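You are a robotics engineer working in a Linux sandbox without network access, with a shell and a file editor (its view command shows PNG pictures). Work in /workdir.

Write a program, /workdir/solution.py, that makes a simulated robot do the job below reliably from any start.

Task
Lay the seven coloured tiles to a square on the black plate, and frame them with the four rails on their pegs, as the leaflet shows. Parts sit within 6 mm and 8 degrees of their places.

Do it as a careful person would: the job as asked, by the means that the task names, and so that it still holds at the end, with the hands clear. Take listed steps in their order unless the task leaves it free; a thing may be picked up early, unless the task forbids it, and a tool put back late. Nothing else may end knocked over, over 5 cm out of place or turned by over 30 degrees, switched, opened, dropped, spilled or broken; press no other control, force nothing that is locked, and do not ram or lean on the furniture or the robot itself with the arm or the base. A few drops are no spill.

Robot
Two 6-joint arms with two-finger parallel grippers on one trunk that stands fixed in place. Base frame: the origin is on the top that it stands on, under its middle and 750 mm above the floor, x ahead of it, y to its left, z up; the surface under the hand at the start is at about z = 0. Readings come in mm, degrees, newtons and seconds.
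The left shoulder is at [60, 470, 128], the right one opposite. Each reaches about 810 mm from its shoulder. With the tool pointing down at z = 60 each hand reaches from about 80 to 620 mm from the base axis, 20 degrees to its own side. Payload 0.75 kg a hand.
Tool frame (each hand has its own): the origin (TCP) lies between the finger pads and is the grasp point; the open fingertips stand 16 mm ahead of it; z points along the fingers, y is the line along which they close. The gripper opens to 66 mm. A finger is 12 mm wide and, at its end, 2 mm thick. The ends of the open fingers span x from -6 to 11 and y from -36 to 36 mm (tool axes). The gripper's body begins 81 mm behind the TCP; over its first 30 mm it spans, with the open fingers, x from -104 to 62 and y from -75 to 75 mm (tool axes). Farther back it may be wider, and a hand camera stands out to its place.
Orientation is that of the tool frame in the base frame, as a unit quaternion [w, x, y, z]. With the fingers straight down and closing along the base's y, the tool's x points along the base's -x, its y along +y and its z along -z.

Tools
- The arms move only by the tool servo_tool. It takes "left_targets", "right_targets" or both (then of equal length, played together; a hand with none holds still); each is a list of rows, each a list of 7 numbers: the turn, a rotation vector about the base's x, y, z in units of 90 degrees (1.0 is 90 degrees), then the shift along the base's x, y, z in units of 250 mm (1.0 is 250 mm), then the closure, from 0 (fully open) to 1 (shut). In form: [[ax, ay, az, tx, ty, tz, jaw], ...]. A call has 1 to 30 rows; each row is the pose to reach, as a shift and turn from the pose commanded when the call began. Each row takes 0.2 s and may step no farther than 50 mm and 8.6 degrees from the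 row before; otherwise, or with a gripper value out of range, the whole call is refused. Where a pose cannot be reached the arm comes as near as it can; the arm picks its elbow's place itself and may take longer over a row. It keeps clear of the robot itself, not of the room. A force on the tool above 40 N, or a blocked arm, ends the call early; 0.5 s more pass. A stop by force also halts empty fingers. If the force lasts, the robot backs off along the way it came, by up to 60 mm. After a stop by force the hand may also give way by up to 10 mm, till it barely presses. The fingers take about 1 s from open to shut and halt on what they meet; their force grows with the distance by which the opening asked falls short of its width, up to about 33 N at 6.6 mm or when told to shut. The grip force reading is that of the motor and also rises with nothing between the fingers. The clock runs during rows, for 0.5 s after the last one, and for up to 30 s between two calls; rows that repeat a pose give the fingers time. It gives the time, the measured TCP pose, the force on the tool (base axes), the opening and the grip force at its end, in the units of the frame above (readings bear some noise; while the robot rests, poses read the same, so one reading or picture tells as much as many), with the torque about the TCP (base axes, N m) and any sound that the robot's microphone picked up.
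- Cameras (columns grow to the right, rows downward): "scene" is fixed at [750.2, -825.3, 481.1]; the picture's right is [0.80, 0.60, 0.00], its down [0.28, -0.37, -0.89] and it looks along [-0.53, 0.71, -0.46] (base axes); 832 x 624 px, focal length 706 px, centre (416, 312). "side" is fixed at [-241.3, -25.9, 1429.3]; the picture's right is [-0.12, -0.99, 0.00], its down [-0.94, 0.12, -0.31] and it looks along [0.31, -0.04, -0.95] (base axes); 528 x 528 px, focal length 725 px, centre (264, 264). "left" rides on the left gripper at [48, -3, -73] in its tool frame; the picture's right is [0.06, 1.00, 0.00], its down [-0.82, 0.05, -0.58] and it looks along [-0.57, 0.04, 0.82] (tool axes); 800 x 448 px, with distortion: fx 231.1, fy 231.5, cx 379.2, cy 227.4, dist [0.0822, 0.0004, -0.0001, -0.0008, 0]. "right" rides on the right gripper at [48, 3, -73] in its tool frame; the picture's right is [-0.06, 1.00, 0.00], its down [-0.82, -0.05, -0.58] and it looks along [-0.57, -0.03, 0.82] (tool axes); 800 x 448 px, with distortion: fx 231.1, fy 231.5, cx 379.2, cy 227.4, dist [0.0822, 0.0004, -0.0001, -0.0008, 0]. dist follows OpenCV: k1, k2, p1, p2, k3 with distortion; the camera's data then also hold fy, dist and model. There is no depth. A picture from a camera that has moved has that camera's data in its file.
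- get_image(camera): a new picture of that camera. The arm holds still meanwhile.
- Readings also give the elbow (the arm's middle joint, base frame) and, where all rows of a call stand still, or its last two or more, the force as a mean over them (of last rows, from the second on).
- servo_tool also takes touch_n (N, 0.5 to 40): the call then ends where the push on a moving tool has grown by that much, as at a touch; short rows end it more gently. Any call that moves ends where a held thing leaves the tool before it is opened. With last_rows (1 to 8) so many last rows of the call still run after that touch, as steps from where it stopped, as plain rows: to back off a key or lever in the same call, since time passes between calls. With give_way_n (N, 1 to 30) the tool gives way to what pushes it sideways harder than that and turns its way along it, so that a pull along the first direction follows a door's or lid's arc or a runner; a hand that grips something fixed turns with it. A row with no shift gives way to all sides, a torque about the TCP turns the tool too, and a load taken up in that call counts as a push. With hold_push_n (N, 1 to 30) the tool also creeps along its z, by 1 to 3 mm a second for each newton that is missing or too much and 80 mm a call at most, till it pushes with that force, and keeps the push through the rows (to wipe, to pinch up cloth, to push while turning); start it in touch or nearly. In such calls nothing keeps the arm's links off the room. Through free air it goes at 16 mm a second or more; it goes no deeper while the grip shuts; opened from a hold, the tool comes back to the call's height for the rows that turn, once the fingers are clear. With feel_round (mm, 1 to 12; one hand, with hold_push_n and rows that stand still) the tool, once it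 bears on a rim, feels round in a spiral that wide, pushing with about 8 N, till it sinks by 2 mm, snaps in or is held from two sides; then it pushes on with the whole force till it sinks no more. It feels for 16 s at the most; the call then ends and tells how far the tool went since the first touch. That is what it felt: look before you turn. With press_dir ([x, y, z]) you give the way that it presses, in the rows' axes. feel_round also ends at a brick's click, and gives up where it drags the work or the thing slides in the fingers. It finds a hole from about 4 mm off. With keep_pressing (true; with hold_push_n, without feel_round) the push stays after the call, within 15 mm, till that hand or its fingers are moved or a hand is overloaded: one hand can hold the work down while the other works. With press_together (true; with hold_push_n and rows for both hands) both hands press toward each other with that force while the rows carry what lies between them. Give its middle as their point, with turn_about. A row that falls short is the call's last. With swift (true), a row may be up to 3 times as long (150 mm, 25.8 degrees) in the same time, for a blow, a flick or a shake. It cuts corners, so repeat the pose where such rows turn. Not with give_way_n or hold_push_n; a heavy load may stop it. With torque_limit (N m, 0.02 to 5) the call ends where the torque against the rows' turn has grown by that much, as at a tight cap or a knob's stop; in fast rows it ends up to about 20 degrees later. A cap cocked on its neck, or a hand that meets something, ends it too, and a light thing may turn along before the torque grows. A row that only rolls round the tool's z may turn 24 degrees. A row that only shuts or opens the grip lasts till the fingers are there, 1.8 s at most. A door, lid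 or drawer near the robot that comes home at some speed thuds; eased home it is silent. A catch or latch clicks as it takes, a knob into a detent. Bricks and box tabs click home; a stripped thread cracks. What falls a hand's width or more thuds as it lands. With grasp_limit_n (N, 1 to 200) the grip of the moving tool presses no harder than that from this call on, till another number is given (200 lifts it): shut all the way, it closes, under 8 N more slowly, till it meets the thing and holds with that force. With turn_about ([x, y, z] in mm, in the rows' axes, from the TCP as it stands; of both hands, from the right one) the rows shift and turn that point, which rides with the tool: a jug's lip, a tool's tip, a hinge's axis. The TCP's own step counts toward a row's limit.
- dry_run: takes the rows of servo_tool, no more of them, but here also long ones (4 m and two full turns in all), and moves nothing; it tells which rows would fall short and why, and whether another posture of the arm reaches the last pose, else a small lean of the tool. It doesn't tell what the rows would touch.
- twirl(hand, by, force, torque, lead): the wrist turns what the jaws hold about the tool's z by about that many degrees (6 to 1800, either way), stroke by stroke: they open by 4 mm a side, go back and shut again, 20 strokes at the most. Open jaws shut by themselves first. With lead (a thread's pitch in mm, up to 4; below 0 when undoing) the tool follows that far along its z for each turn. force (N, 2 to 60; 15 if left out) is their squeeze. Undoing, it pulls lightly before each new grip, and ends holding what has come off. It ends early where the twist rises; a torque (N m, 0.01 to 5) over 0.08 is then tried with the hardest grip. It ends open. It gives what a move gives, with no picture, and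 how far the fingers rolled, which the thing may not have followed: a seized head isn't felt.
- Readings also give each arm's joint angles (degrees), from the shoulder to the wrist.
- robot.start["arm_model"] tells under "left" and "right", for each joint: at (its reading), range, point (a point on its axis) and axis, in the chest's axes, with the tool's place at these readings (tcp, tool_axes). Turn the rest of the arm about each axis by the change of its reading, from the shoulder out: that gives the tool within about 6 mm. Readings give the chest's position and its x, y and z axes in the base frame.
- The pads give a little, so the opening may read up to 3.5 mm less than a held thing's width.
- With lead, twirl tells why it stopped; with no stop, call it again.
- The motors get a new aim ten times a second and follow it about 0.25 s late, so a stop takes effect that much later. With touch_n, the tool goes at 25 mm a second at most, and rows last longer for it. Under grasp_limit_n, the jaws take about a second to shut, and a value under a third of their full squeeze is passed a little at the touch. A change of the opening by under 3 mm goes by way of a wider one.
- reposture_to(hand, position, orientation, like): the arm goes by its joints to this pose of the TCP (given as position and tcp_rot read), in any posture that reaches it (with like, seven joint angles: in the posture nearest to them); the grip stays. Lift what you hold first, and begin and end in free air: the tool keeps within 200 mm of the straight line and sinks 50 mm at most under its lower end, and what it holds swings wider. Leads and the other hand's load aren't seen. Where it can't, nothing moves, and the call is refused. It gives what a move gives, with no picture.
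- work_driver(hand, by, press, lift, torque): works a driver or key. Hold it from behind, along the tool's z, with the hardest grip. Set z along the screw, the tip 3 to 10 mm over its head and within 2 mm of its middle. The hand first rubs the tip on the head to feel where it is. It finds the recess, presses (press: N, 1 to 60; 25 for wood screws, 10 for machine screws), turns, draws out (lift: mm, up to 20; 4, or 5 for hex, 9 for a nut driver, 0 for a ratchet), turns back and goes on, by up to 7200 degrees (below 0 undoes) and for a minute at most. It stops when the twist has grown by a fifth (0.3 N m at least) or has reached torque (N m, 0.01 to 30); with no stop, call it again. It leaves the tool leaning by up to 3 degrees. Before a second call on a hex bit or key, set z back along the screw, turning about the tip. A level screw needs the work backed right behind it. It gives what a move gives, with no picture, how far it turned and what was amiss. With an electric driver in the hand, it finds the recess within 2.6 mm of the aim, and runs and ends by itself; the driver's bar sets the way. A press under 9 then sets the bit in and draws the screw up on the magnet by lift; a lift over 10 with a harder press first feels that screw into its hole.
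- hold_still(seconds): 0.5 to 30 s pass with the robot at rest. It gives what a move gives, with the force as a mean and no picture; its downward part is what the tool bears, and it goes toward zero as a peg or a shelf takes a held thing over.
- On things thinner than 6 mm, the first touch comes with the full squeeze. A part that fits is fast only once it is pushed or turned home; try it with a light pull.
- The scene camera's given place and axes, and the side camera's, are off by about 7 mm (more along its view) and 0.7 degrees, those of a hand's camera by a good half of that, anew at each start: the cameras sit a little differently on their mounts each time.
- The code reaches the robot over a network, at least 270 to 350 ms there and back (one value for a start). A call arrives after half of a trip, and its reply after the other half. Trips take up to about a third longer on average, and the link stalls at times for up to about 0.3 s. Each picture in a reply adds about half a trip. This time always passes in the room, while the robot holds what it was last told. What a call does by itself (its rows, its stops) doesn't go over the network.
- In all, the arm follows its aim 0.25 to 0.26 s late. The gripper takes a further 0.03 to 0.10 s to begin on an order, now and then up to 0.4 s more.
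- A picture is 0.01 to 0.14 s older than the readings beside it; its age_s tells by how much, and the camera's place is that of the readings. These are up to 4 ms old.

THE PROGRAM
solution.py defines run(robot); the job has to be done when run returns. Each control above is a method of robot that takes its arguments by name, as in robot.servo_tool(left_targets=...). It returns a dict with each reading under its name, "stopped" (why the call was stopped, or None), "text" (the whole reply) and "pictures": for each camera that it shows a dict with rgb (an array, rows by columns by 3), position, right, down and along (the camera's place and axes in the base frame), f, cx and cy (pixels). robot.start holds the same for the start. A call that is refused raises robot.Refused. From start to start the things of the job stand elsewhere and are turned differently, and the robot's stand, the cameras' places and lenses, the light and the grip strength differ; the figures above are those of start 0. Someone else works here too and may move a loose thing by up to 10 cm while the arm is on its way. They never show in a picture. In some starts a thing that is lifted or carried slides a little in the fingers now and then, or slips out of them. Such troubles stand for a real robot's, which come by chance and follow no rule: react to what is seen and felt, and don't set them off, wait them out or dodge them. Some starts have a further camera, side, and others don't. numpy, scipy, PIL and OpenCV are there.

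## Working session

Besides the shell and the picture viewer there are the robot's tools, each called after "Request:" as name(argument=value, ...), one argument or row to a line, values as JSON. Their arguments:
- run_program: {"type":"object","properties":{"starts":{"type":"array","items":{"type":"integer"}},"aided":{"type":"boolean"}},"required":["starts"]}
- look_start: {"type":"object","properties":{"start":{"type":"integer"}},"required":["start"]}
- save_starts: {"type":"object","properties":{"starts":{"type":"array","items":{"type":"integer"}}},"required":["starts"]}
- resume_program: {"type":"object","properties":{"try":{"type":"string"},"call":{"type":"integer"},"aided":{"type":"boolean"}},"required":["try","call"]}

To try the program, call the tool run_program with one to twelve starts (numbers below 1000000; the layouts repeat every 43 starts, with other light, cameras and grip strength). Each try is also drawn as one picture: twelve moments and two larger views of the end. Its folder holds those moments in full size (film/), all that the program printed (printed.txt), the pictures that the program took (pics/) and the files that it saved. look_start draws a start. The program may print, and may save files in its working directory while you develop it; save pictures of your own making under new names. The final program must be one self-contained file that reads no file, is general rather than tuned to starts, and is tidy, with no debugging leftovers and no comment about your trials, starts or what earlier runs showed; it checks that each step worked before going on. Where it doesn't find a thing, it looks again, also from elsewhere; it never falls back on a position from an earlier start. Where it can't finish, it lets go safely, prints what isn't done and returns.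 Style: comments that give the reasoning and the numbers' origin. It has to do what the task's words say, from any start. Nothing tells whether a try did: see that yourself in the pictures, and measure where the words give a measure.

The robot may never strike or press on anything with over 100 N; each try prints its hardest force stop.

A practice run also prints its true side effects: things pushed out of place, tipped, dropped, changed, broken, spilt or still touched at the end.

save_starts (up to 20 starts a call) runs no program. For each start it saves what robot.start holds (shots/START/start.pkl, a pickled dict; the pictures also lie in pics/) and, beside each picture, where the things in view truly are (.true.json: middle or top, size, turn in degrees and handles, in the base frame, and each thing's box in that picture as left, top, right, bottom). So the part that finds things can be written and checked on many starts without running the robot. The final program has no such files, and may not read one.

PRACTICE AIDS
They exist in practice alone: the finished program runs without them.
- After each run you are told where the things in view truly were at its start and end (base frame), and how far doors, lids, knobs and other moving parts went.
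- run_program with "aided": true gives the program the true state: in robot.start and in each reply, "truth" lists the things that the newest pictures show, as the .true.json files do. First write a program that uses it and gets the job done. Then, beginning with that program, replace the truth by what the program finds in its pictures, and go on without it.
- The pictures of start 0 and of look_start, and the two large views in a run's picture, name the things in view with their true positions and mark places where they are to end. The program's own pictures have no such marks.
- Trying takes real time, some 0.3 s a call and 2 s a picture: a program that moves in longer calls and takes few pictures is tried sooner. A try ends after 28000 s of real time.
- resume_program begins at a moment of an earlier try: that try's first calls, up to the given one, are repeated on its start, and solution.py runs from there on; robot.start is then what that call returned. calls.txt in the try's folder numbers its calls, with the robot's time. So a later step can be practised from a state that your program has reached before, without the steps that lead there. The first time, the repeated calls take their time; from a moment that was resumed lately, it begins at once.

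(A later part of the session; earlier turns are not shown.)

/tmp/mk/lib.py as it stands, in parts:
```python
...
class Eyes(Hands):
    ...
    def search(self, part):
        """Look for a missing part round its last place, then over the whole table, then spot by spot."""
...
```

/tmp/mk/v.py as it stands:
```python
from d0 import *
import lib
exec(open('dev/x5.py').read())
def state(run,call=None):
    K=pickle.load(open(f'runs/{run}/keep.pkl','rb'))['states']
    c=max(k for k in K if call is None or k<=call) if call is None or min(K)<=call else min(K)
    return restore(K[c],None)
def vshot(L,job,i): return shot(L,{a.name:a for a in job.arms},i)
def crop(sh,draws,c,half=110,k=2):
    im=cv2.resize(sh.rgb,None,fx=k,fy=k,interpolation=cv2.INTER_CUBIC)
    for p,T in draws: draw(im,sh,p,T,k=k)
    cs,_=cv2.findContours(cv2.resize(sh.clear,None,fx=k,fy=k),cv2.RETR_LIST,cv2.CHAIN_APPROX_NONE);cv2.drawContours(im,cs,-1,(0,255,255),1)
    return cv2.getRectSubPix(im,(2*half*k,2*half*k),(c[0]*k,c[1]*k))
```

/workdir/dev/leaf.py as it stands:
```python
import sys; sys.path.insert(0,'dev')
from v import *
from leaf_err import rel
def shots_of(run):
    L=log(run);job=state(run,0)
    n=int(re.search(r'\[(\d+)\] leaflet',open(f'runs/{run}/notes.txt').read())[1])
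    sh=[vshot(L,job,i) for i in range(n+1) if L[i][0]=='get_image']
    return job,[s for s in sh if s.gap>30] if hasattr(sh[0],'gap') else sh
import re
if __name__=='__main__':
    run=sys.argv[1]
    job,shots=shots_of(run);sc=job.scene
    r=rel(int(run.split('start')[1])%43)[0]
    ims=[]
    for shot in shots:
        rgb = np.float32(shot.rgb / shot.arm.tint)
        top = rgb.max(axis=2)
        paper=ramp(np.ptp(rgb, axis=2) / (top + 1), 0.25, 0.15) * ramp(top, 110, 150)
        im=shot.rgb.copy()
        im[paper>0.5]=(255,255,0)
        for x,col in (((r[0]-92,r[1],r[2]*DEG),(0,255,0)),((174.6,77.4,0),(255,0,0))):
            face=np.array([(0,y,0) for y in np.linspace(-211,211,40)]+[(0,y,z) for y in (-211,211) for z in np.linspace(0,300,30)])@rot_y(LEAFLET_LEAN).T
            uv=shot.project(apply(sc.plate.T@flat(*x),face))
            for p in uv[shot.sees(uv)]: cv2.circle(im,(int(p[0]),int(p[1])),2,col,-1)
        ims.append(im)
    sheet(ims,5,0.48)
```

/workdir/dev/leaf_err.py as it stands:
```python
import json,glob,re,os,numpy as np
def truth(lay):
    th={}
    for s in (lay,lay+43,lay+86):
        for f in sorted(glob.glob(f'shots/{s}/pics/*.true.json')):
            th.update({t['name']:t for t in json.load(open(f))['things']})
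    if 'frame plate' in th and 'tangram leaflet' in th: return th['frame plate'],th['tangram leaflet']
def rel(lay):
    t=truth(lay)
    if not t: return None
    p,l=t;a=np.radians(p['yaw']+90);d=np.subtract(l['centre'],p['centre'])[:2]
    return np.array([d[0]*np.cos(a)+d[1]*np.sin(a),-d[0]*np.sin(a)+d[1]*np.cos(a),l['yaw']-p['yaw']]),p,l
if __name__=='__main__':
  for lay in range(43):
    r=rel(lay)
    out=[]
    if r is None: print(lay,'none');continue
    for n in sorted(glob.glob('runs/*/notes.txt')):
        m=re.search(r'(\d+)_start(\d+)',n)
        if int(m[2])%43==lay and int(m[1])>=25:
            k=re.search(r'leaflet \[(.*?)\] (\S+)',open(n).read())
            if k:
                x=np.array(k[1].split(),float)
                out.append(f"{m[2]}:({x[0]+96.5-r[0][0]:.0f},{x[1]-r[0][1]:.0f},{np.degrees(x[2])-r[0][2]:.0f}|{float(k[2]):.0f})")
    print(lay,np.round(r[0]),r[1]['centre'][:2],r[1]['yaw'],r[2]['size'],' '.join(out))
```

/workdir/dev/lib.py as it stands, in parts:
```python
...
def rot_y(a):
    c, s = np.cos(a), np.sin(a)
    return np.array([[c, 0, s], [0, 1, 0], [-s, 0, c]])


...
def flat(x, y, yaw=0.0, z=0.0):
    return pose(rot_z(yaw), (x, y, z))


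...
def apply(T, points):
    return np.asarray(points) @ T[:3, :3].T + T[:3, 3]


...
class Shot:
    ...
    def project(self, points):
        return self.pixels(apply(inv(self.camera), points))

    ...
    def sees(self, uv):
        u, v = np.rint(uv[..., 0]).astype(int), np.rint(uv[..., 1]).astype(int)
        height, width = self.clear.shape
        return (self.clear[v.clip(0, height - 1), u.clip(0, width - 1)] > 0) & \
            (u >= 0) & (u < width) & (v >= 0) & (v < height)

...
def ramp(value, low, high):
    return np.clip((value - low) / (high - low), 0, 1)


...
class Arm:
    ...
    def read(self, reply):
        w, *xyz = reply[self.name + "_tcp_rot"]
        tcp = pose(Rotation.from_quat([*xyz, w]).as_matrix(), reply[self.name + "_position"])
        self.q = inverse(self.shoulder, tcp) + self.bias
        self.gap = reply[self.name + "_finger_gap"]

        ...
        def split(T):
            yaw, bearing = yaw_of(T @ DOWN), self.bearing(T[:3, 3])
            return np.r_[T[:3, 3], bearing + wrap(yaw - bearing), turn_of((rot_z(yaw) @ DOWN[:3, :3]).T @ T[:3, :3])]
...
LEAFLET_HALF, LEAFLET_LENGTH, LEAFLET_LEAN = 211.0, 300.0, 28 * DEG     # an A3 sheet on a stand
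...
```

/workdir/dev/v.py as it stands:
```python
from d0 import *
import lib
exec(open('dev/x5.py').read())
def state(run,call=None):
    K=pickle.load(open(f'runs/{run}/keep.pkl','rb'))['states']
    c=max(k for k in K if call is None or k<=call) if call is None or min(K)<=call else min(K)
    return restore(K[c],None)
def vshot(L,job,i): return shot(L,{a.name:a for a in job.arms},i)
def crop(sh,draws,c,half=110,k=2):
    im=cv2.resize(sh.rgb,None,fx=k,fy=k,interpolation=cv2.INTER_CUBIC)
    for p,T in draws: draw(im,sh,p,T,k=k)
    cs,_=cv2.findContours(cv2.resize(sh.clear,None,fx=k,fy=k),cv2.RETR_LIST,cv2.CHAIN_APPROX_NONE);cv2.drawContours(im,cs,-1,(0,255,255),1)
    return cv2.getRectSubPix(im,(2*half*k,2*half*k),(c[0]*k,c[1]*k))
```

View /workdir/v/a.png

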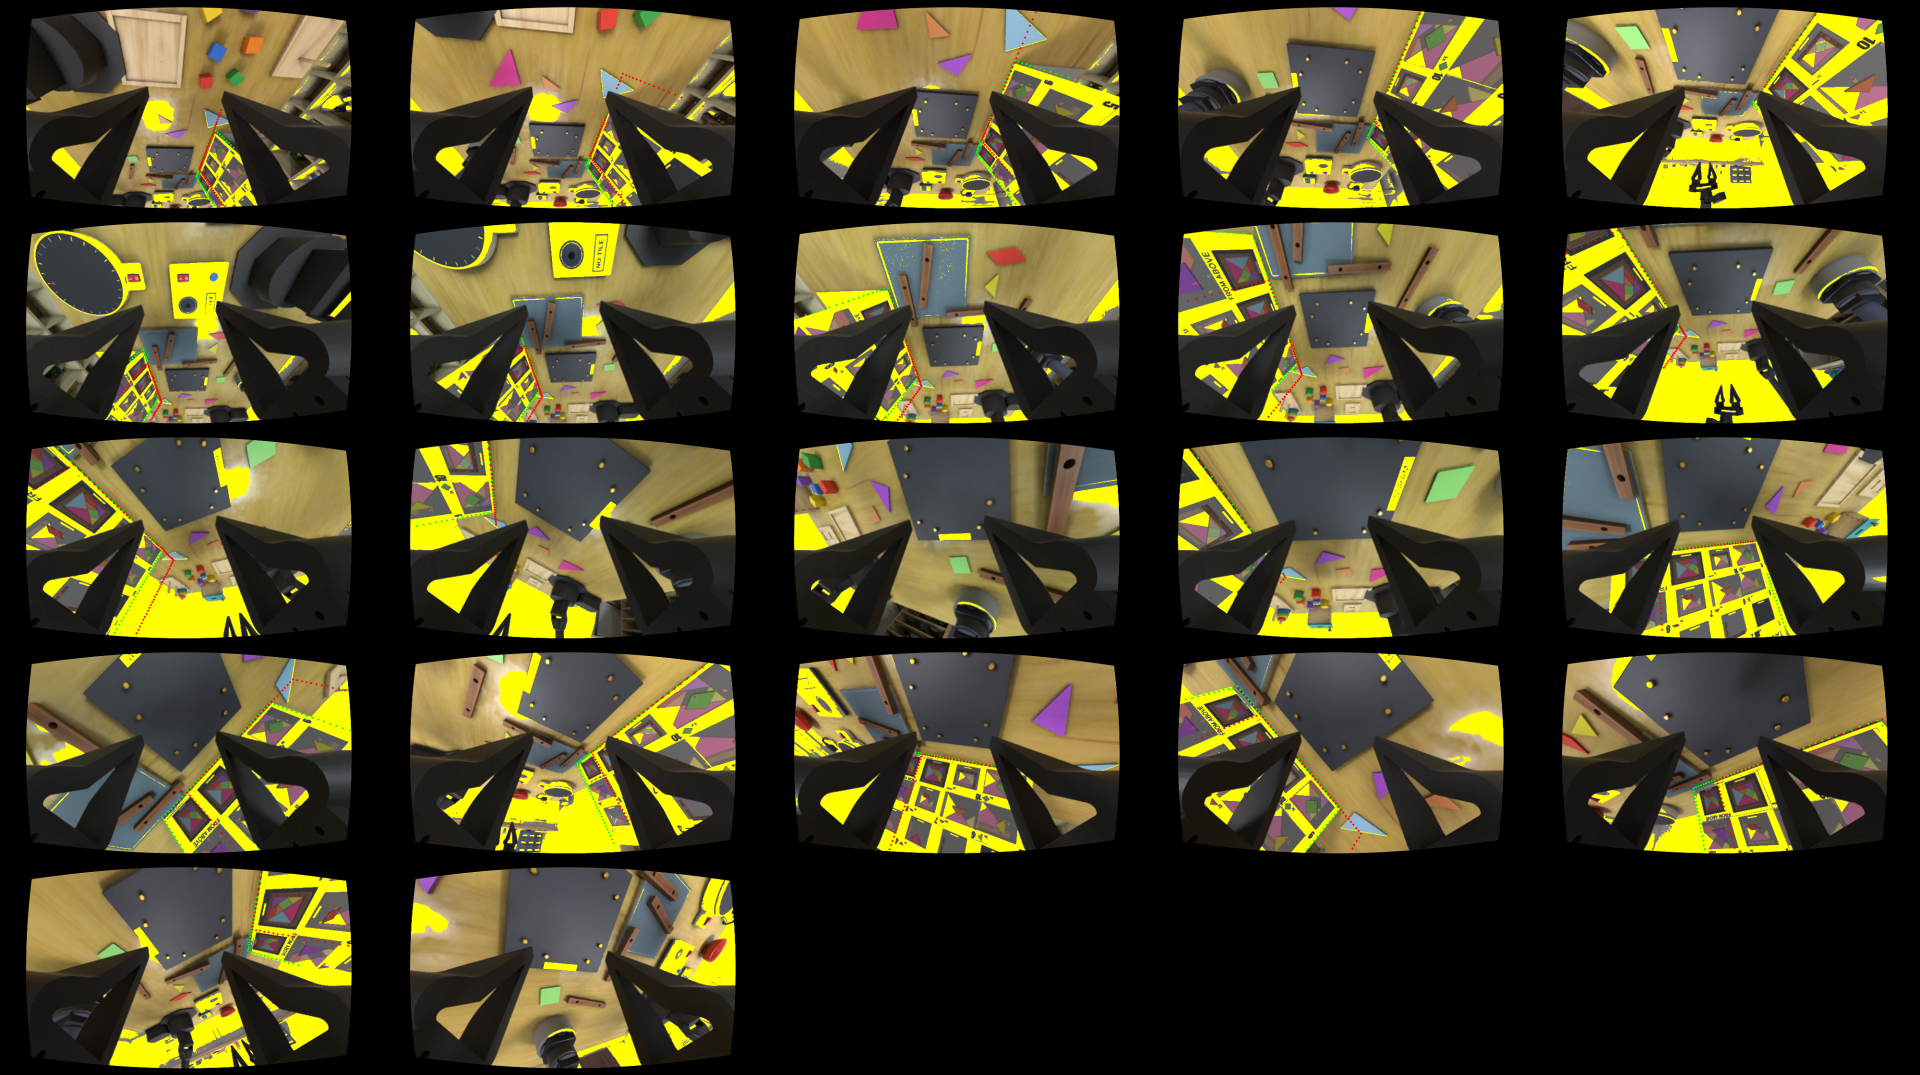

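```bash
cd /workdir; cat > dev/leaf2.py <<'E'
import sys; sys.path.insert(0,'dev')
from leaf import *
def border(inset):
    half = LEAFLET_HALF - inset
    face = [(0, y, inset) for y in np.linspace(-200, 200, 40)] + [(0, y, z) for y in (-half, half) for z in np.linspace(10, 230, 30)]
    return np.array(face) @ rot_y(LEAFLET_LEAN).T
inner, outer = (np.vstack([border(sign * d) for d in (2, 5, 10)]) for sign in (1, -1))
for run in sys.argv[1:]:
    run=run.split('/')[-1]
    try: job,shots=shots_of(run)
    except Exception as e: print(run,'skip',repr(e)[:50]);continue
    sc=job.scene
    k=re.search(r'leaflet \[(.*?)\] (\S+)',open(f'runs/{run}/notes.txt').read());x0=np.array(k[1].split(),float)
    if run=='045_start267': x0[1]=-15
    papers=[]
    for shot in shots:
        rgb = np.float32(shot.rgb / shot.arm.tint); top = rgb.max(axis=2)
        papers.append(ramp(np.ptp(rgb, axis=2) / (top + 1), 0.25, 0.15) * ramp(top, 110, 150))
    def parts(x):
        t=np.zeros(3)
        for shot, paper in zip(shots, papers):
            a, b = (shot.project(apply(sc.plate.T @ flat(*x), p)) for p in (inner, outer))
            both = shot.sees(a) & shot.sees(b)
            t+=paper[tuple(np.int32(a[both] + 0.5).T[::-1])].sum(),paper[tuple(np.int32(b[both] + 0.5).T[::-1])].sum(),both.sum()
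        return t
    ys=np.arange(-200,201,4.);P=np.array([parts((x0[0],x0[1]+y,x0[2])) for y in ys])
    out=[]
    for w in ((1,-1,0),(2,-1,-1),(1.5,-1,-0.5),(3,-1,-2)):
        s=P@w;far=abs(ys)>25
        out.append(f"{s[~far].max():6.0f}@{ys[~far][s[~far].argmax()]:3.0f} vs {s[far].max():6.0f}@{ys[far][s[far].argmax()]:4.0f}")
    print(run,' | '.join(out),P[50].round(),flush=True)
E
(python3 dev/leaf2.py runs/045_* > /tmp/l1.txt &) ; python3 dev/leaf2.py runs/041_* > /tmp/l2.txt; sleep 20; cat /tmp/l1.txt /tmp/l2.txt
```

```text
045_start258   1822@  0 vs   1469@  92 |   1588@  0 vs    514@  96 |   1705@  0 vs    978@  92 |   1354@  0 vs   -367@ 100 [2401.  580. 2635.]
045_start262   1412@  0 vs   1030@  92 |    909@  0 vs    -22@-104 |   1161@  0 vs    460@  92 |    406@  0 vs   -973@-104 [2044.  632. 2547.]
045_start267   1159@  4 vs   1211@  92 |    109@  0 vs   -189@  92 |    628@  0 vs    511@  92 |   -928@  0 vs  -1588@ 100 [1873.  727. 2910.]
045_start270   1547@  0 vs   1016@  96 |    810@  0 vs   -307@  96 |   1179@  0 vs    355@  96 |     73@  0 vs  -1524@-104 [1976.  429. 2713.]
045_start272   1290@  0 vs   1033@  92 |    707@  0 vs   -122@ 100 |    999@  0 vs    434@ 100 |    124@  0 vs  -1234@ 100 [1873.  583. 2456.]
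045_start273   1231@  0 vs   1053@  96 |    479@  0 vs   -184@  96 |    855@  0 vs    434@  96 |   -272@  0 vs  -1344@ 104 [1692.  461. 2443.]
045_start278    837@  0 vs    762@  92 |   -451@  0 vs   -866@  96 |    193@  0 vs    -57@  96 |  -1738@  0 vs  -2482@  96 [1237.  400. 2525.]
045_start285   1607@  0 vs   1186@  36 |   1427@  0 vs    336@  36 |   1517@  0 vs    761@  36 |   1246@  0 vs   -339@-100 [2267.  660. 2447.]
045_start286   1626@  0 vs   1156@  92 |   1048@  0 vs    -47@  96 |   1337@  0 vs    553@  92 |    469@  0 vs  -1196@-108 [2305.  678. 2883.]
045_start289   1432@  0 vs    946@ -40 |    962@  0 vs   -174@  32 |   1197@  0 vs    381@  32 |    492@  0 vs  -1278@ -28 [1875.  443. 2345.]
045_start295   1542@ -4 vs   1183@  88 |   1100@  0 vs    137@  96 |   1318@ -4 vs    642@  92 |    667@  0 vs   -823@ 100 [2023.  490. 2456.]
045_start297   1729@  0 vs   1293@  92 |   1411@  0 vs    310@  92 |   1570@  0 vs    802@  92 |   1093@  0 vs   -637@  96 [2390.  661. 2708.]
041_start217   1260@  0 vs    998@  92 |    842@  0 vs     -6@ 100 |   1051@  0 vs    481@  92 |    425@  0 vs   -960@ 100 [2002.  742. 2419.]
041_start218   1558@  0 vs   1141@  96 |   1027@  0 vs    -38@ 100 |   1293@  0 vs    546@  96 |    496@  0 vs  -1167@ 104 [2153.  595. 2684.]
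041_start221   1720@  0 vs   1184@  40 |   1446@  0 vs    438@-104 |   1583@  0 vs    804@-100 |   1173@  0 vs   -265@-104 [2259.  540. 2533.]
041_start228   1705@  0 vs   1182@ -96 |   1341@  4 vs    179@-100 |   1513@  4 vs    674@ -96 |    995@  4 vs   -810@-100 [2340.  636. 2728.]
041_start239   1586@  0 vs   1239@  96 |   1218@  0 vs    158@  32 |   1402@  0 vs    699@  96 |    851@  0 vs   -861@  32 [2195.  609. 2562.]
041_start244   1587@  0 vs   1152@  92 |   1324@  0 vs    362@-100 |   1456@  0 vs    737@-100 |   1061@  0 vs   -367@-104 [2059.  471. 2322.]
041_start247   1473@  0 vs   1107@  92 |   1298@  0 vs    418@ -28 |   1385@  0 vs    748@ -28 |   1123@  0 vs   -243@ -28 [2008.  536. 2183.]
041_start248   1504@  0 vs   1186@  92 |   1100@  0 vs    220@  92 |   1302@  0 vs    703@  92 |    696@  0 vs   -746@  92 [2069.  565. 2473.]
041_start249   1154@  0 vs   1066@  92 |    588@  0 vs     27@  92 |    871@  0 vs    546@  92 |     23@  0 vs  -1011@  92 [1820.  667. 2386.]
041_start250   1418@  4 vs   1144@  96 |   1040@  0 vs    105@  96 |   1227@  0 vs    625@  96 |    665@  0 vs   -837@-104 [2093.  679. 2468.]
041_start253   1659@  0 vs   1267@  88 |   1342@  0 vs    314@-104 |   1501@  0 vs    761@  88 |   1026@  0 vs   -484@-108 [2165.  506. 2481.]
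041_start255   1265@  0 vs   1210@  92 |    768@  0 vs    151@ 100 |   1016@  0 vs    662@  92 |    271@  0 vs   -832@ 100 [1950.  685. 2447.]
```

```bash
cd /workdir; grep -n "TROUBLE" runs/045_start295/notes.txt; tail -75 runs/045_start295/notes.txt | cut -c1-170
```

```text
99:[91] TROUBLE the right hand was stopped on its way down: stopped in row 11 (right hand): the held thing left the tool; the commanded pose is now the measured one 
100:[93] TROUBLE a rail slipped out of the fingers 
110:[101] TROUBLE seen from close by, a rail needs another grasp 
195:[184] TROUBLE a rail is no longer where it was 
513:[413] TROUBLE the yellow tile slipped out of the fingers 
551:[437] TROUBLE the fingers did not close on the yellow tile 
1048:[649] TROUBLE the red tile cannot be slid into its place 
1095:[669] TROUBLE the fingers did not close on the red tile 
1188:[704] TROUBLE the purple tile slipped out of the fingers 
1256:[728] TROUBLE the fingers did not close on the purple tile 
1312:[743] TROUBLE seen from close by, the purple tile needs another grasp 
1868:[944] TROUBLE a rail is no longer where it was 
2093:[1038] TROUBLE a rail does not go onto its pegs 
2401:[1162] TROUBLE the left hand was stopped on its way down: stopped in row 8 (left hand): the held thing left the tool; the commanded pose is now the measured one 
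2402:[1164] TROUBLE a rail slipped out of the fingers 
2472:[1177] TROUBLE a rail is no longer where it was 
2558:[1196] TROUBLE a rail is no longer where it was 
2623:[1210] TROUBLE a rail is no longer where it was 
2696:[1226] TROUBLE a rail is no longer where it was 
[1214] move left [296.75  33.89 130.  ] 0.0 1 miss [-0.29  0.38 -5.29] None
[1215]   plate [323.01 -21.35] [ 0.    0.    0.29  0.13 -0.11  0.  ] 222 246
[1215]   laid pink [ 1.1  -1.45  0.02 -0.15] 0.95
[1215]   laid blue [ 1.45 -1.26 -0.   -0.15] 1.0
[1215]   laid yellow [ 0.77 -2.21  0.09 -0.15] 0.98
[1215]   laid orange [ 1.07 -1.68  0.15 -0.07] 1.0
[1215]   laid red [ 1.11 -1.83  0.09 -0.08] 0.83
[1215]   laid purple [ 0.9  -2.27  0.16  0.15] 0.98
[1215]   laid green [ 0.93 -1.87  0.08  0.01] 1.0
[1217] move left [326.75  33.89 130.  ] 180.0 1 miss [-1.98 -2.59  2.39] None
[1218]   plate [323.01 -21.35] [ 0.08 -2.59  0.51  0.03 -0.05 -0.06] 174 186
[1218]   laid pink [ 0.3  -1.55  0.02 -0.02] 0.98
[1218]   laid blue [ 0.93 -1.59  0.02 -0.09] 0.97
[1218]   laid yellow [ 0.05 -2.31  0.07  0.1 ] 1.0
[1218]   laid orange [ 0.87 -1.98  0.15  0.02] 0.98
[1218]   laid red [ 0.83 -2.15  0.04  0.2 ] 0.97
[1218]   laid purple [ 0.47 -2.58  0.09  0.34] 0.96
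[1218]   laid green [ 0.35 -2.01 -0.05  0.05] 1.0
[1218]   measure rail [418.25  -8.52  14.02] 89.95 tilt 0.0 0.72 0.99 [0.72 0.46 0.29 0.25 0.44 0.64]
[1218] spot rail 0.82 5 False 0.56 [418.25  -8.52  20.02] 0.0
[1219] move left [315.51  -8.36 105.  ] -60.0 1 miss [ 2.66  3.1  -0.57] None
[1220]   plate [323.01 -21.35] [ 0.39 -0.74  0.25  0.13 -0.05 -0.08] 169 198
[1220]   laid pink [ 0.7  -1.43  0.   -0.05] 0.95
[1220]   laid blue [ 1.26 -1.42  0.   -0.01] 0.94
[1220]   laid yellow [ 0.25 -2.26  0.17 -0.02] 1.0
[1220]   laid orange [ 0.29 -3.24 -0.15  0.12] 0.98
[1220]   laid red [ 0.79 -1.71  0.09  0.04] 0.89
[1220]   laid purple [ 0.6  -2.31  0.19  0.06] 1.0
[1220]   laid green [ 0.51 -2.02  0.04  0.01] 1.0
[1221] move left [270. 440. 210.] -45.0 1 miss [-4.24 -2.07  3.3 ] None
[1222] move right [310.02 -28.85 105.  ] 30.0 1 miss [-0.36  1.53 -1.54] None
[1223]   plate [323.01 -21.35] [-0.53 -0.49 -0.07  0.01  0.09  0.28] 197 209
[1223]   laid pink [ 0.75 -0.91 -0.05 -0.03] 0.97
[1223]   laid blue [ 1.5  -1.09  0.01 -0.05] 0.97
[1223]   laid yellow [ 0.35 -1.95 -0.01 -0.01] 0.93
[1223]   laid orange [ 0.63 -2.73 -0.12 -0.03] 1.0
[1223]   laid red [ 1.04 -1.65  0.33  0.2 ] 0.98
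[1223]   laid purple [ 0.94 -1.97 -0.01 -0.07] 1.0
[1223]   laid green [ 0.84 -1.56 -0.09  0.04] 1.0
[1223]   measure rail [333.76 -94.76  14.64] 1.32 tilt 0.02 0.96 0.27 [0.96 0.99]
[1223]   measure rail [396.49 -11.07  14.44] 91.01 tilt 0.01 0.93 0.29 [0.94 0.96]
[1223]   measure rail [312.44  51.72  14.13] -178.75 tilt 0.05 0.92 0.2 [0.92 0.95]
[1223]   measure green [322.91   8.78  14.44] 1.26 tilt 0.04 1.0 0.23 [1.   1.03]
[1223]   measure purple [280.25  18.16  14.52] 1.24 tilt 0.03 1.0 0.14 [1.   1.03]
[1223]   measure red [276.38 -39.99  14.96] 1.47 tilt 0.0 0.95 0.18 [0.95 0.98]
[1223]   measure orange [302.2  -24.63  14.19] 1.32 tilt 0.03 0.99 0.24 [0.9  1.02]
[1223]   measure yellow [354.01  30.41  14.58] 1.22 tilt 0.01 0.96 0.27 [0.96 0.99]
[1223]   measure blue [325.22 -65.19  14.51] 1.2 tilt 0.02 0.96 0.24 [0.96 0.99]
[1223]   measure pink [366.28 -21.61  14.25] 1.18 tilt 0.09 0.95 0.23 [0.95 0.98]
[1223]   inspected rail [ 0.07 -0.22  0.64  0.09] 0.02 False
[1223]   inspected rail [ 0.28 -0.39  0.44 -0.22] 0.01 False
[1223]   inspected rail [ 0.1  -0.11  0.13  0.02] 0.05 False
[1223]   inspected green [ 0.54 -1.87  0.44  0.03] 0.04 False
[1223]   inspected purple [ 0.76 -2.24  0.52  0.01] 0.03 False
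[1223]   inspected red [ 0.97 -1.63  0.96  0.25] 0.0 False
[1223]   inspected orange [ 0.46 -2.83  0.19  0.09] 0.03 False
[1223]   inspected yellow [ 0.09 -2.24  0.58 -0.01] 0.01 False
[1223]   inspected blue [ 1.26 -1.21  0.51 -0.03] 0.02 False
[1223]   inspected pink [ 0.58 -1.18  0.25 -0.05] 0.09 False
[1223] relocate rail left 15.31 5.0 to [165.   17.5   0. ] -60.0
[1224] move right [ 270. -440.  210.] 45.0 1 miss [ 3.11 -6.69  0.41] None
[1225] move left [418.29  31.48  76.02] 89.95 1 miss [ 0.55 -0.16 -6.68] None
[1226]   plate [321.3  -25.18] [0.   0.   0.2  0.02 0.01 0.  ] 67 100
[1226]   laid pink [ 0.21 -2.36  0.03 -0.01] 1.0
[1226]   laid blue [ 1.26 -1.21  0.51 -0.03] 0.0
[1226]   laid yellow [ 0.57 -2.45  0.2  -0.11] 1.0
[1226]   laid orange [ 0.1  -3.66  0.02 -0.29] 1.0
[1226]   laid red [ 0.61 -1.35  0.03  0.03] 1.0
[1226]   laid purple [ 0.46 -2.35  0.21 -0.15] 1.0
[1226]   laid green [ 0.85 -2.54  0.66 -0.06] 1.0
[1226]   measure rail [418.25  -8.52  14.  ] 89.95 tilt 0.0 0.0 7.74 [-0.3  -0.06 -0.14 -0.14 -0.14 -0.06 -0.3 ]
[1226]   measure rail [418.25  -8.52  14.  ] 89.95 tilt 0.0 0.0 7.74 [-0.3  -0.06 -0.14 -0.14 -0.14 -0.06 -0.3 ]
[1226] TROUBLE a rail is no longer where it was 
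[1229] move left [270. 440. 210.] -45.0 1 miss [ 1.57 -0.89  3.82] None
[1229] real 3283.66 cpu 266.63
```

```bash
cd /workdir; cat src/p8_hands.py; sed -n 200,330p src/p6_scene.py
```

```text
# ------------------------------------------------------------ single actions

FORK, RAKE_PLAY = 20.0, 3.0     # for raking: an opening that no tile passes, and how far behind it the fingers land


class Hands:
    """Looking, picking, setting down and sliding, with one arm at a time."""

    def __init__(self, robot):
        self.arms = [Arm(robot, "left"), Arm(robot, "right")]
        self.scene = Scene()
        self.planner = Planner(self.scene)
        self.active = None              # the arm that is out over the table
        self.held = None                # the part in its fingers ...
        self.grasp = None               # ... how it was taken ...
        self.grip = None                # ... and that part's pose in the hand frame
        self.plate_seen = True          # whether the last picture of the plate showed it in its place

    def park(self):
        arm, self.active = self.active, None
        if arm:
            self.move(arm, hand_pose((270, 440 * arm.side, 210), -45 * DEG * arm.side))

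    def travel(self, arm, T):
        if arm is not self.active:
            self.park()
            self.active = arm
        self.move(arm, T)

    def move(self, arm, T):
        load = apply(self.grip, self.held.corners) if self.held else np.zeros((0, 3))
        start, end = (raised(X, max(0, TRAVEL_HEIGHT - X[2, 3])) for X in (arm.hand, T))
        way = self.planner.route(arm, start, end, load)
        stopped = arm.go(*([start] if start[2, 3] > arm.hand[2, 3] + 15 else []), *way, step=40)
        note("move", arm.name, T[:3, 3], yaw_of(T @ DOWN) / DEG, len(way), "miss", arm.hand[:3, 3] - end[:3, 3], stopped)
        self.feel(arm)
        if norm(arm.hand[:3, 3] - end[:3, 3]) > 12 and not stopped:
            stopped = arm.go(end)
        if stopped or norm(arm.hand[:3, 3] - end[:3, 3]) > 25:
            raise Trouble(f"the {arm.name} hand did not get where it should: {stopped}")

    def allowed(self, arm, T):
        """Near its trunk or the arm's own foot, the robot has the last word on a pose."""
        if norm(T[:2, 3]) > 175 and norm(T[:2, 3] - arm.shoulder[:2]) > 230:
            return True
        if arm is not self.active:
            self.park()
        start = hand_pose(arm.shoulder * (1, 1, 0) + (250, -200 * arm.side, 90), -40 * DEG * arm.side)
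        # Near its own body the robot only edges on, row by row: so the last stretch has many rows.
        way = [start] + arm.line(start, raised(T, 60), 150)[::-3][::-1] + [raised(T, h) for h in (45, 30, 20, 12, 10)]
        return arm.would_reach(way, [moved(T, d) for d in ((2, 2, 10), (-2, -2, 6), (2, -2, 2), (-2, 2, -1))])

    def overlook(self, point, height):
        """Pictures of a place from one side after another, the handiest first."""
        ways = []
        for arm, yaw, back in product([self.active] if self.held else self.arms,
                                      np.arange(0, 360, 30) * DEG, (15, 60, 105, 150)):
            T = hand_pose(point * (1, 1, 0) + rot_z(yaw) @ (-back, 0, height), yaw)
            ways.append((self.planner.cost(arm, raised(T, -20)) + back / 40 + 2 * (arm is not self.active)
                         + 4 * ramp(norm(T[:2, 3] - arm.shoulder[:2]), 290, 220)
                         + 4 * ramp(norm(T[:2, 3]), 200, 150), arm, yaw, T))
        taken = []
        for cost, arm, yaw, T in sorted(ways, key=lambda way: way[0]):
            if cost < 9 and all(abs(wrap(yaw - other)) > 80 * DEG for other in taken):
                taken.append(yaw)
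                self.travel(arm, T)
                yield self.look(arm)

    def look(self, arm):
        """A picture, from which the held part, the plate and the tiles on it are measured anew."""
        shot, scene = arm.look(), self.scene
        self.feel(arm)
        if self.held:
            # The part may have slid in the fingers: a second, wider search shows that.
            part, prior = self.held, shot.hand @ self.grasp.aligned(self.grip)
            fits = [fit_part([shot], part, prior, self.grasp.doubt(slide, swing), reaches, lifted=True)
                    for slide, swing, reaches in ((1.5, 0.7, (6, 4, 2, 2)), (6, 10, (20, 14, 8, 4, 2, 2)))]
            T, support, _ = fits[1] if fits[1][1] > fits[0][1] + 0.1 else fits[0]
            note("  held", part.name, twist_of(self.grasp.hand @ inv(shot.hand) @ T) / [1, 1, 1, DEG, DEG, DEG], float(fits[0][1]), float(fits[1][1]), "gap", arm.gap)
            if support > 0.4:
                self.grip = inv(shot.hand) @ T
            part.T = shot.hand @ self.grip
        if norm(shot.hand[:2, 3] - scene.anchor[:2, 3]) < 130:
            self.plate_seen = scene.refit_plate(shot)
            for part in scene.tiles.values():
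                if part.laid:
                    self.follow_up(shot, part)
        return shot

    def feel(self, arm):
        """Check that the held part is still between the fingers."""
        if self.held and arm.gap < self.grasp.width - 6:
            part, self.held, self.grasp = self.held, None, None
            part.lose(arm.hand[:3, 3])
            raise Trouble(f"{part} slipped out of the fingers")

    def follow_up(self, shot, part):
        """Update a tile that lies on the plate; what the picture does not show stays as it was."""
        T = self.place_of(part)
        guess = self.scene.plate.T @ flat(*T[:2, 3], yaw_of(T), PLATE_TOP)
        fit, support, _ = fit_part([shot], part, guess, spread(1.5, 0.4, 0.3, 1.5), (6, 3, 2), self.scene.parts)
        if support > 0.6 and tilt_of(T) < 2.5 * DEG and self.scene.in_frame(part, fit) < 1.5:
            part.T = fit
        note("  laid", part.name, self.offset(part), float(support))

    def place_of(self, part):
        return inv(self.scene.plate.T) @ part.T

    def offset(self, part):
        """The part's distance from its place: away, to the left, up (mm) and turned (degrees)."""
        T = self.place_of(part)
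        return np.r_[T[:3, 3] - part.home[:3, 3], wrap(yaw_of(T) - yaw_of(part.home), 2 * np.pi / part.folds) / DEG]

    def hover(self, arm, T):
        """Bring the hand over a pose on the plate, and look; someone may have moved the plate meanwhile."""
        scene = self.scene
        place = inv(scene.plate.T) @ T
        self.travel(arm, raised(T, 45))
        self.look(arm)
        if not self.plate_seen:
            self.find_plate()
            self.travel(arm, raised(scene.plate.T @ place, 45))
            self.look(arm)

    def find_plate(self):
        """Look at the plate from higher up. If it has been moved, that was by 100 mm at the most."""
        scene, shots = self.scene, []
        for shot in self.overlook(scene.anchor[:3, 3], 170):
            if self.plate_seen:
                return
            shots.append(shot)
            guess = spot_plate(shots, [part for part in scene.parts if part.laid], scene.board)
            T, _, good, wanted = catch_plate(shot, guess, spread(8, 0.6, 0.15, 3), (14, 8, 5, 3, 2))
            note("find plate", T[:2, 3], yaw_of(T) / DEG, good, wanted)
            if good > max(40, 0.6 * wanted) and norm(T[:2, 3] - scene.anchor[:2, 3]) < 120:
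                scene.anchor = flat(*T[:2, 3], yaw_of(T))
                scene.set_plate(T)
                return
        raise Trouble("the plate is not to be made out")

    def rehearse(self, arm, T, height, slant=np.zeros(3)):
        """Practise the descent in the air above T until the arm ends where it is asked to."""
        for trust in (0.9, 0.6, 0.5):
            miss = arm.land(raised(T, height), trust, slant)
            note("  rehearse", miss)
            if norm(miss) < (1.2 if trust > 0.8 else 1.8):
                break

    def descend(self, arm, T, beside, above):
        """Land on T within these tolerances; the fingers may end on something, which shows as height.

        If they keep ending a little high, that is the table: far out, heights are up to 3 mm off.
        """
        for attempt in range(4):
            self.rehearse(arm, T, 16)
            miss = arm.land(T, 0.0)
            note("  land", miss, "force", arm.force)
            if norm(miss[:2]) < beside + 0.2 * attempt and miss[2] < above + 0.6 * attempt:
                return
        raise Trouble(f"the {arm.name} hand does not come down where it should")

    def room_for(self, part, grasp, but=()):
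        """How much room the open fingers have beside other things and above the table."""
        T = part.T @ grasp.approach
        tips = apply(T, at_height(box(-TIP_HALF, TIP_HALF, -grasp.opening / 2, grasp.opening / 2), 0))
        return min(finger_room(T, (grasp.width, grasp.opening), self.scene.low_things(part, *but)),
                   3 * tips[:, 2].min() + 3)

    def pick(self, arm, part, grasp):
        def reconsider(slack):
            """A closer look may show the part shifted, or a rail on another of its sides."""
            if self.planner.cost(arm, part.T @ grasp.approach, 3 + slack) == np.inf \
                    or self.room_for(part, grasp) < min(room - 1, 0.5) - slack:
                raise Trouble(f"seen from close by, {part} needs another grasp")

        self.grasp = grasp
        room = self.room_for(part, grasp)
        arm.aim_gap(OPEN)
        self.travel(arm, raised(part.T @ grasp.approach, 55))
        shots = [self.look(arm)]
        self.confirm(part, shots)
        self.review(shots[0], part.middle, 60, but=part)
        reconsider(0)
        arm.aim_gap(grasp.opening)
        arm.land(raised(part.T @ grasp.approach, 22), 1.0)
        self.confirm(part, shots[:int(tilt_of(part.T) > 2 * DEG)] + [self.look(arm)])
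        reconsider(2.5)
        play, lower = (grasp.opening - grasp.width) / 2, 1.5 * min(part.missed, 2)
        place = part.T
        part.lose()         # fingers that miss it may push it about
        self.descend(arm, raised(place @ grasp.approach, -lower), np.clip(play - 0.4, 1.3, 2.5), 1.8 + lower)
        grip = inv(arm.hand @ inv(grasp.approach) @ grasp.hand) @ place
        arm.relax()
        arm.set_gap(0)
        note("  closed", arm.gap, float(grasp.width))
        if not -3.8 < arm.gap - grasp.width < 2:        # the pads give by up to 3.5 mm
            part.missed += 1
            arm.set_gap(grasp.opening)
            raise Trouble(f"the fingers did not close on {part}")
        self.held, self.grip, part.T, part.missed = part, grasp.aligned(grip), place, 0
        arm.rise(45)
        self.look(arm)

    def review(self, shot, point, radius, but=None):
        """Measure the loose parts round a point again, as far as this picture shows them well."""
        for part in self.scene.loose():
            if part is not but and part is not self.held and outside(point, part.footprint) < radius:
                self.scene.measure(part, [shot], part.T, (9, 6, 4, 2, 2), least=0.85 if part.is_rail else 0.7)

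    def confirm(self, part, shots):
        """Measure a part from close by, just before it is taken."""
        before = part.T
        if self.scene.measure(part, shots, before, (14, 8, 4, 2, 2)):
            return
        # A lamp's glare may wash out most of its outline; that will do if the rest lies where it did.
        if self.scene.measure(part, shots, before, (6, 4, 2, 2), least=0.3) \
                and abs(apply(part.T, part.corners) - apply(before, part.corners)).max() < 3.5:
            return
        if self.grasp:      # unless it has been moved, it is better come at from another side
            for grasp in part.grasps:
                grasp.cost += 1.5 * (grasp.hand[:3, 0] @ self.grasp.hand[:3, 0] > 0.5)
        part.lose()
        self.grasp = None
        raise Trouble(f"{part} is no longer where it was")

    def release(self, arm, play):
        """Open by so much on each side, and go up with the fingers still that close."""
        arm.relax()
        note("  release", float(play), "tips", (inv(self.scene.plate.T) @ arm.hand)[:3, 3])
        arm.set_gap(min(OPEN, arm.gap + 1.3 + 2 * play))
        note("  released", arm.gap, "tips", (inv(self.scene.plate.T) @ arm.hand)[:3, 3])
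        part, self.held, self.grasp = self.held, None, None
        part.T = arm.hand @ self.grip
        arm.rise(45)
        arm.aim_gap(OPEN)

    def holding(self, T):
        """The hand's pose that has the held part at T, as it now sits in the fingers."""
        hand = T @ inv(self.grip)
        if self.planner.cost(self.active, hand, 3) == np.inf:
            raise Trouble(f"{self.held} has slid too far in the fingers")
        return hand

    def set_down(self, arm, T):
        """Leave the held part at a free place."""
        part = self.held
        self.travel(arm, raised(self.holding(T), 45))
        self.look(arm)
        hand = self.holding(T)
        arm.land(raised(hand, 16), 1.0)
        arm.land(raised(hand, 0.5), 0.0)
        note("  set down", arm.hand[:3, 3] - hand[:3, 3])
        self.feel(arm)
        self.release(arm, 5)
        part.T = part.resting(part.T, self.scene.floor_at(T[:2, 3]), 0)

    def rake(self, arm, part, fork, gap, shift):
        """Set the fingertips down behind the part, at fork from its centre, and draw it along by the shift."""
        self.travel(arm, raised(moved(fork, part.middle * (1, 1, 0)), 55))
        self.confirm(part, [self.look(arm)])
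        arm.aim_gap(gap)
        start = moved(fork, part.middle * (1, 1, 0))
        self.descend(arm, start, 2.5, 3.5)
        # Aimed a little low, the tips brush the table rather than ride over the part.
        arm.go(raised(moved(start, shift + RAKE_PLAY * unit(shift)), -1), step=6, trust=0.5)
        note("  raked", arm.hand[:3, 3] - start[:3, 3], shift, arm.force)
        arm.rise(45)
        arm.aim_gap(OPEN)
        part.lose(part.middle + shift)      # it turns on the way

    def knock_over(self, T):
        """Brush along x of T over a tile that stands there on edge; the lowest of them is 32 mm high."""
        scene, ways = self.scene, []
        for arm, heading, yaw in product(self.arms, (0, np.pi), np.arange(0, 360, 90) * DEG):
            start, end = (T @ flat(0, 0, heading) @ hand_pose((x, 0, 19), yaw) for x in (-24, 20))
            room = min(finger_room(X, (0, 0), scene.low_things()) for X in (start, end))
            free = min(outside(end[:3, 3], part.footprint) for part in scene.parts if part.T is not None)
            strange = scene.strange(np.vstack([apply(X, at_height(ring(8, 4), 0)) for X in (start, end)]))
            ways.append((max(self.planner.cost(arm, X) for X in (start, end)) + 20 * ramp(room, 4, 0)
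                         + 20 * strange + 2 * ramp(free, 20, 0), arm, start, end))
        for _, arm, start, end in cheapest(ways)[:1]:
            arm.aim_gap(0)
            self.travel(arm, raised(start, 45))
            arm.land(start, 1.0)
            arm.go(end, step=8)
            arm.rise(45)
            arm.aim_gap(OPEN)

    def push(self, arm, tip, stroke):
        """Set the shut fingers down and open them, so that one of them pushes a tile along.

        The jaws move far more exactly than the arm does. stroke(hand) gives the opening that brings
        the finger to its goal from where the hand has really come to rest; poses are in the plate frame.
        """
        plate = self.scene.plate
        arm.aim_gap(0)
        self.hover(arm, plate.T @ tip)
        arm.land(raised(plate.T @ tip, 20), 1.0)
        self.descend(arm, plate.T @ tip, 2.0, 1.3)
        arm.relax()
        hand = inv(plate.T) @ arm.hand
        arm.set_gap(stroke(hand))
        note("  pushed", float(stroke(hand)), arm.gap, "height", hand[2, 3] - PLATE_TOP, "gave", (inv(plate.T) @ arm.hand - hand)[:3, 3], "force", arm.force)
        arm.set_gap(0)
        arm.rise(45)
        arm.aim_gap(OPEN)
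        of its long edges. Where two poses do equally well, the plainer one is taken.
        """
        def level(T, on_side=False):
            """On a floor of known height, three of the six unknowns are settled."""
            doubt = np.diag([4, 0.7, 4, 0.004, 0.05, 0.004]) ** 2 if on_side else spread(4, 0.7, 0.2, 3)
            T = part.resting(T, self.floor_at(T[:2, 3]), np.pi / 2 * on_side)
            fit = fit_part(shots, part, T, doubt, reaches, self.parts)
            return fit[1] - 0.3 * self.propped(part, fit[0]) - 0.1 * on_side, fit

        def slanting(T):
            doubt = spread(5, 5, 6, 6) if part.is_rail and not part.laid else spread(5, 3, 3, 6)
            fit = T, support, _ = fit_part(shots, part, T, doubt, reaches, self.parts)
            rating = support - (0.06 if self.propped(part, T) else 0.26) - 0.08 * ramp(tilt_of(T) / DEG, 12, 30)
            if part.laid:       # heights over the plate are good to a millimetre: it neither sinks in nor floats
                heights = apply(T, at_height(part.outline, 0))[:, 2] - floor
                rating -= 0.3 * ramp(heights.min(), -0.8, -2.5) + 0.3 * ramp(heights.max(), 5, 3)
            return rating, fit

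        def riding(n):
            """With the side of normal n up on a neighbour's edge, a tile tilts by as little as 3 degrees."""
            T = stayed @ pose(turn(np.cross(n, (0, 0, TILE_HEIGHT)) / np.ptp(part.corners @ n)))
            T = raised(T, floor + 0.4 - apply(T, part.corners)[:, 2].min())
            fit = fit_part(shots, part, T, spread(3, 0.15, 0.1, 2), (6, 4, 2, 2), self.parts)
            return fit[1] - 0.12, fit

        def merit(item):
            rating, (T, _, _) = item
            floats = part.laid and tilt_of(T) < DEG and T[2, 3] > floor + 1.8
            return rating - 0.2 * floats - 0.5 * ramp(self.in_frame(part, T), 1.2, 3)

        floor = self.floor_at(guess[:2, 3])
        stayed = part.resting(guess, floor, 0)
        rated = [level(guess)]
        if part.laid:       # it has most likely stayed; a wide search may take the shade of a rail for its edge
            fit = fit_part(shots, part, stayed, spread(1.5, 0.7, 0.2, 1.5), (3, 2, 2), self.parts)
            rated.append((fit[1] + 0.03, fit))
        elif tilt_of(guess) > 4 * DEG:      # a slant that was seen before is not given up for one that does no better
            fit = fit_part(shots, part, guess, spread(4, 4, 1, 3), reaches, self.parts)
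            rated.append((fit[1] - 0.06, fit))
        if max(map(merit, rated)) < 0.93:
            rolls = (0, 35, -35, 90) if part.is_rail and not part.laid else (0,)
            starts = [part.resting(guess, floor, roll * DEG) for roll in rolls]
            starts += [guess] * bool(tilt_of(guess) > DEG or guess[2, 3] > floor + 2)
            if part.laid and not part.is_rail:
                starts.append(raised(starts[0], TILE_HEIGHT / 2))
                middles = apply(stayed, at_height(part.outline + np.roll(part.outline, -1, axis=0), 0) / 2)
                rated += [riding(n) for n, middle in zip(part.normals, middles)
                          if any(other.laid and other is not part and outside(middle, other.footprint) < 5
                                 for other in self.tiles.values())]
            elif not part.laid and self.propped(part, starts[0]):
                starts.append(raised(starts[0], TILE_HEIGHT))
            loose = [slanting(start) for start in starts]
            T = max(loose, key=lambda item: item[1][1])[1][0]
            rated += loose + [level(T, tilt_of(T) > 60 * DEG)]
        T, support, doubt = max(rated, key=merit)[1]
        note("  measure", part.name, T[:3, 3], yaw_of(T) / DEG, "tilt", tilt_of(T) / DEG, float(support), float(doubt), np.array([r[0] for r in rated]))
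        if support > least and doubt < 4:
            part.T = T if T[2, 2] > 0 else part.rolled(T, np.pi)
            return True
        return False

    def lying_on(self, part):
        """The parts that overlap this one from above."""
        return [other for other in self.parts if other is not part and other.T is not None
                and other.middle[2] > part.middle[2] + 1 and gap_between(part.footprint, other.footprint) < -1.5]

    def refit_plate(self, shot):
        """Follow the plate, which is loose and also seems to shift a little with the arm's posture.

        Returns whether the picture shows it where it is now taken to be.
        """
        T, _, good, wanted = near = fit_plate(shot, self.anchor, spread(0.8, 0.6, 0.15, 0.25), (4, 2), self.parts)
        if good < 0.9 * wanted or norm(T[:2, 3] - self.anchor[:2, 3]) > 1.2:
            wide = fit_plate(shot, self.anchor, spread(4, 0.6, 0.15, 1.5), (12, 8, 4, 2), self.parts)
            if firmness(wide) > firmness(near):
                T, _, good, wanted = wide
                self.anchor = flat(*T[:2, 3], yaw_of(T))
        note("  plate", self.anchor[:2, 3], twist_of(inv(self.anchor) @ T) / [1, 1, 1, DEG, DEG, DEG], good, wanted)
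        self.set_plate(T)
        return good >= 0.6 * wanted - 4

    def strange(self, points):
        """The share of the ground under these points' hull that may bear something unknown."""
        there = self.grid.mask(hull(points))
        return 1 - self.known[there].sum() / max(there.sum(), 1)

    def room(self, bodies=()):
        """For each cell, how far it is from anything unknown and from these bodies."""
        free = cv2.medianBlur(np.uint8(self.known), 5)
        for body in bodies:
            free[self.grid.mask(body.footprint)] = 0
        return cv2.distanceTransform(free, cv2.DIST_L2, 3) * self.grid.cell

    def can_slide(self, part, shift):
        """Whether the part, slid by the shift, meets nothing, and stays on the plate or ends on the bare table."""
        start, end, middle = part.footprint, part.footprint + shift[:2], part.middle + shift
        swept, bottom = hull(np.vstack([start, end])), apply(part.T, part.corners)[:, 2].min()
        on_plate = bottom > PLATE_TOP - 2 and outside(middle, self.plate.footprint) < -15
        for body in self.low_things(part):
            before, between, after = (gap_between(outline, body.footprint) for outline in (start, swept, end))
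            if after < 10 and not on_plate or body.top > bottom + 1.5 and between < min(before, 4) - 0.5:
                return False
        return self.strange(swept) < 0.02 and abs(middle[1]) < 470      # between the arms' feet

    def free_places(self, part, yaw):
        """Poses in which the part would lie flat on the table or the board, with room for fingers."""
        points = self.grid.points[::5, ::5].reshape(-1, 2)
        outline = part.outline @ rot_z(yaw)[:2, :2].T
        rim = np.vstack([outline, (outline + np.roll(outline, 1, axis=0)) / 2])[:, None] + points
        floor = np.where(self.room()[self.grid.index(rim)].min(axis=0) > 20, 0.0, np.nan)
        for body in self.low_things(part):
            inside = (outside(rim, body.footprint).max(axis=0) < -6) & (body is self.board)
            floor[(gap_between(outline, body.footprint, points) < 14) & ~inside] = np.nan
            floor[inside] += body.height
        return [flat(x, y, yaw, z) for (x, y), z in zip(points, floor) if z >= 0]
```

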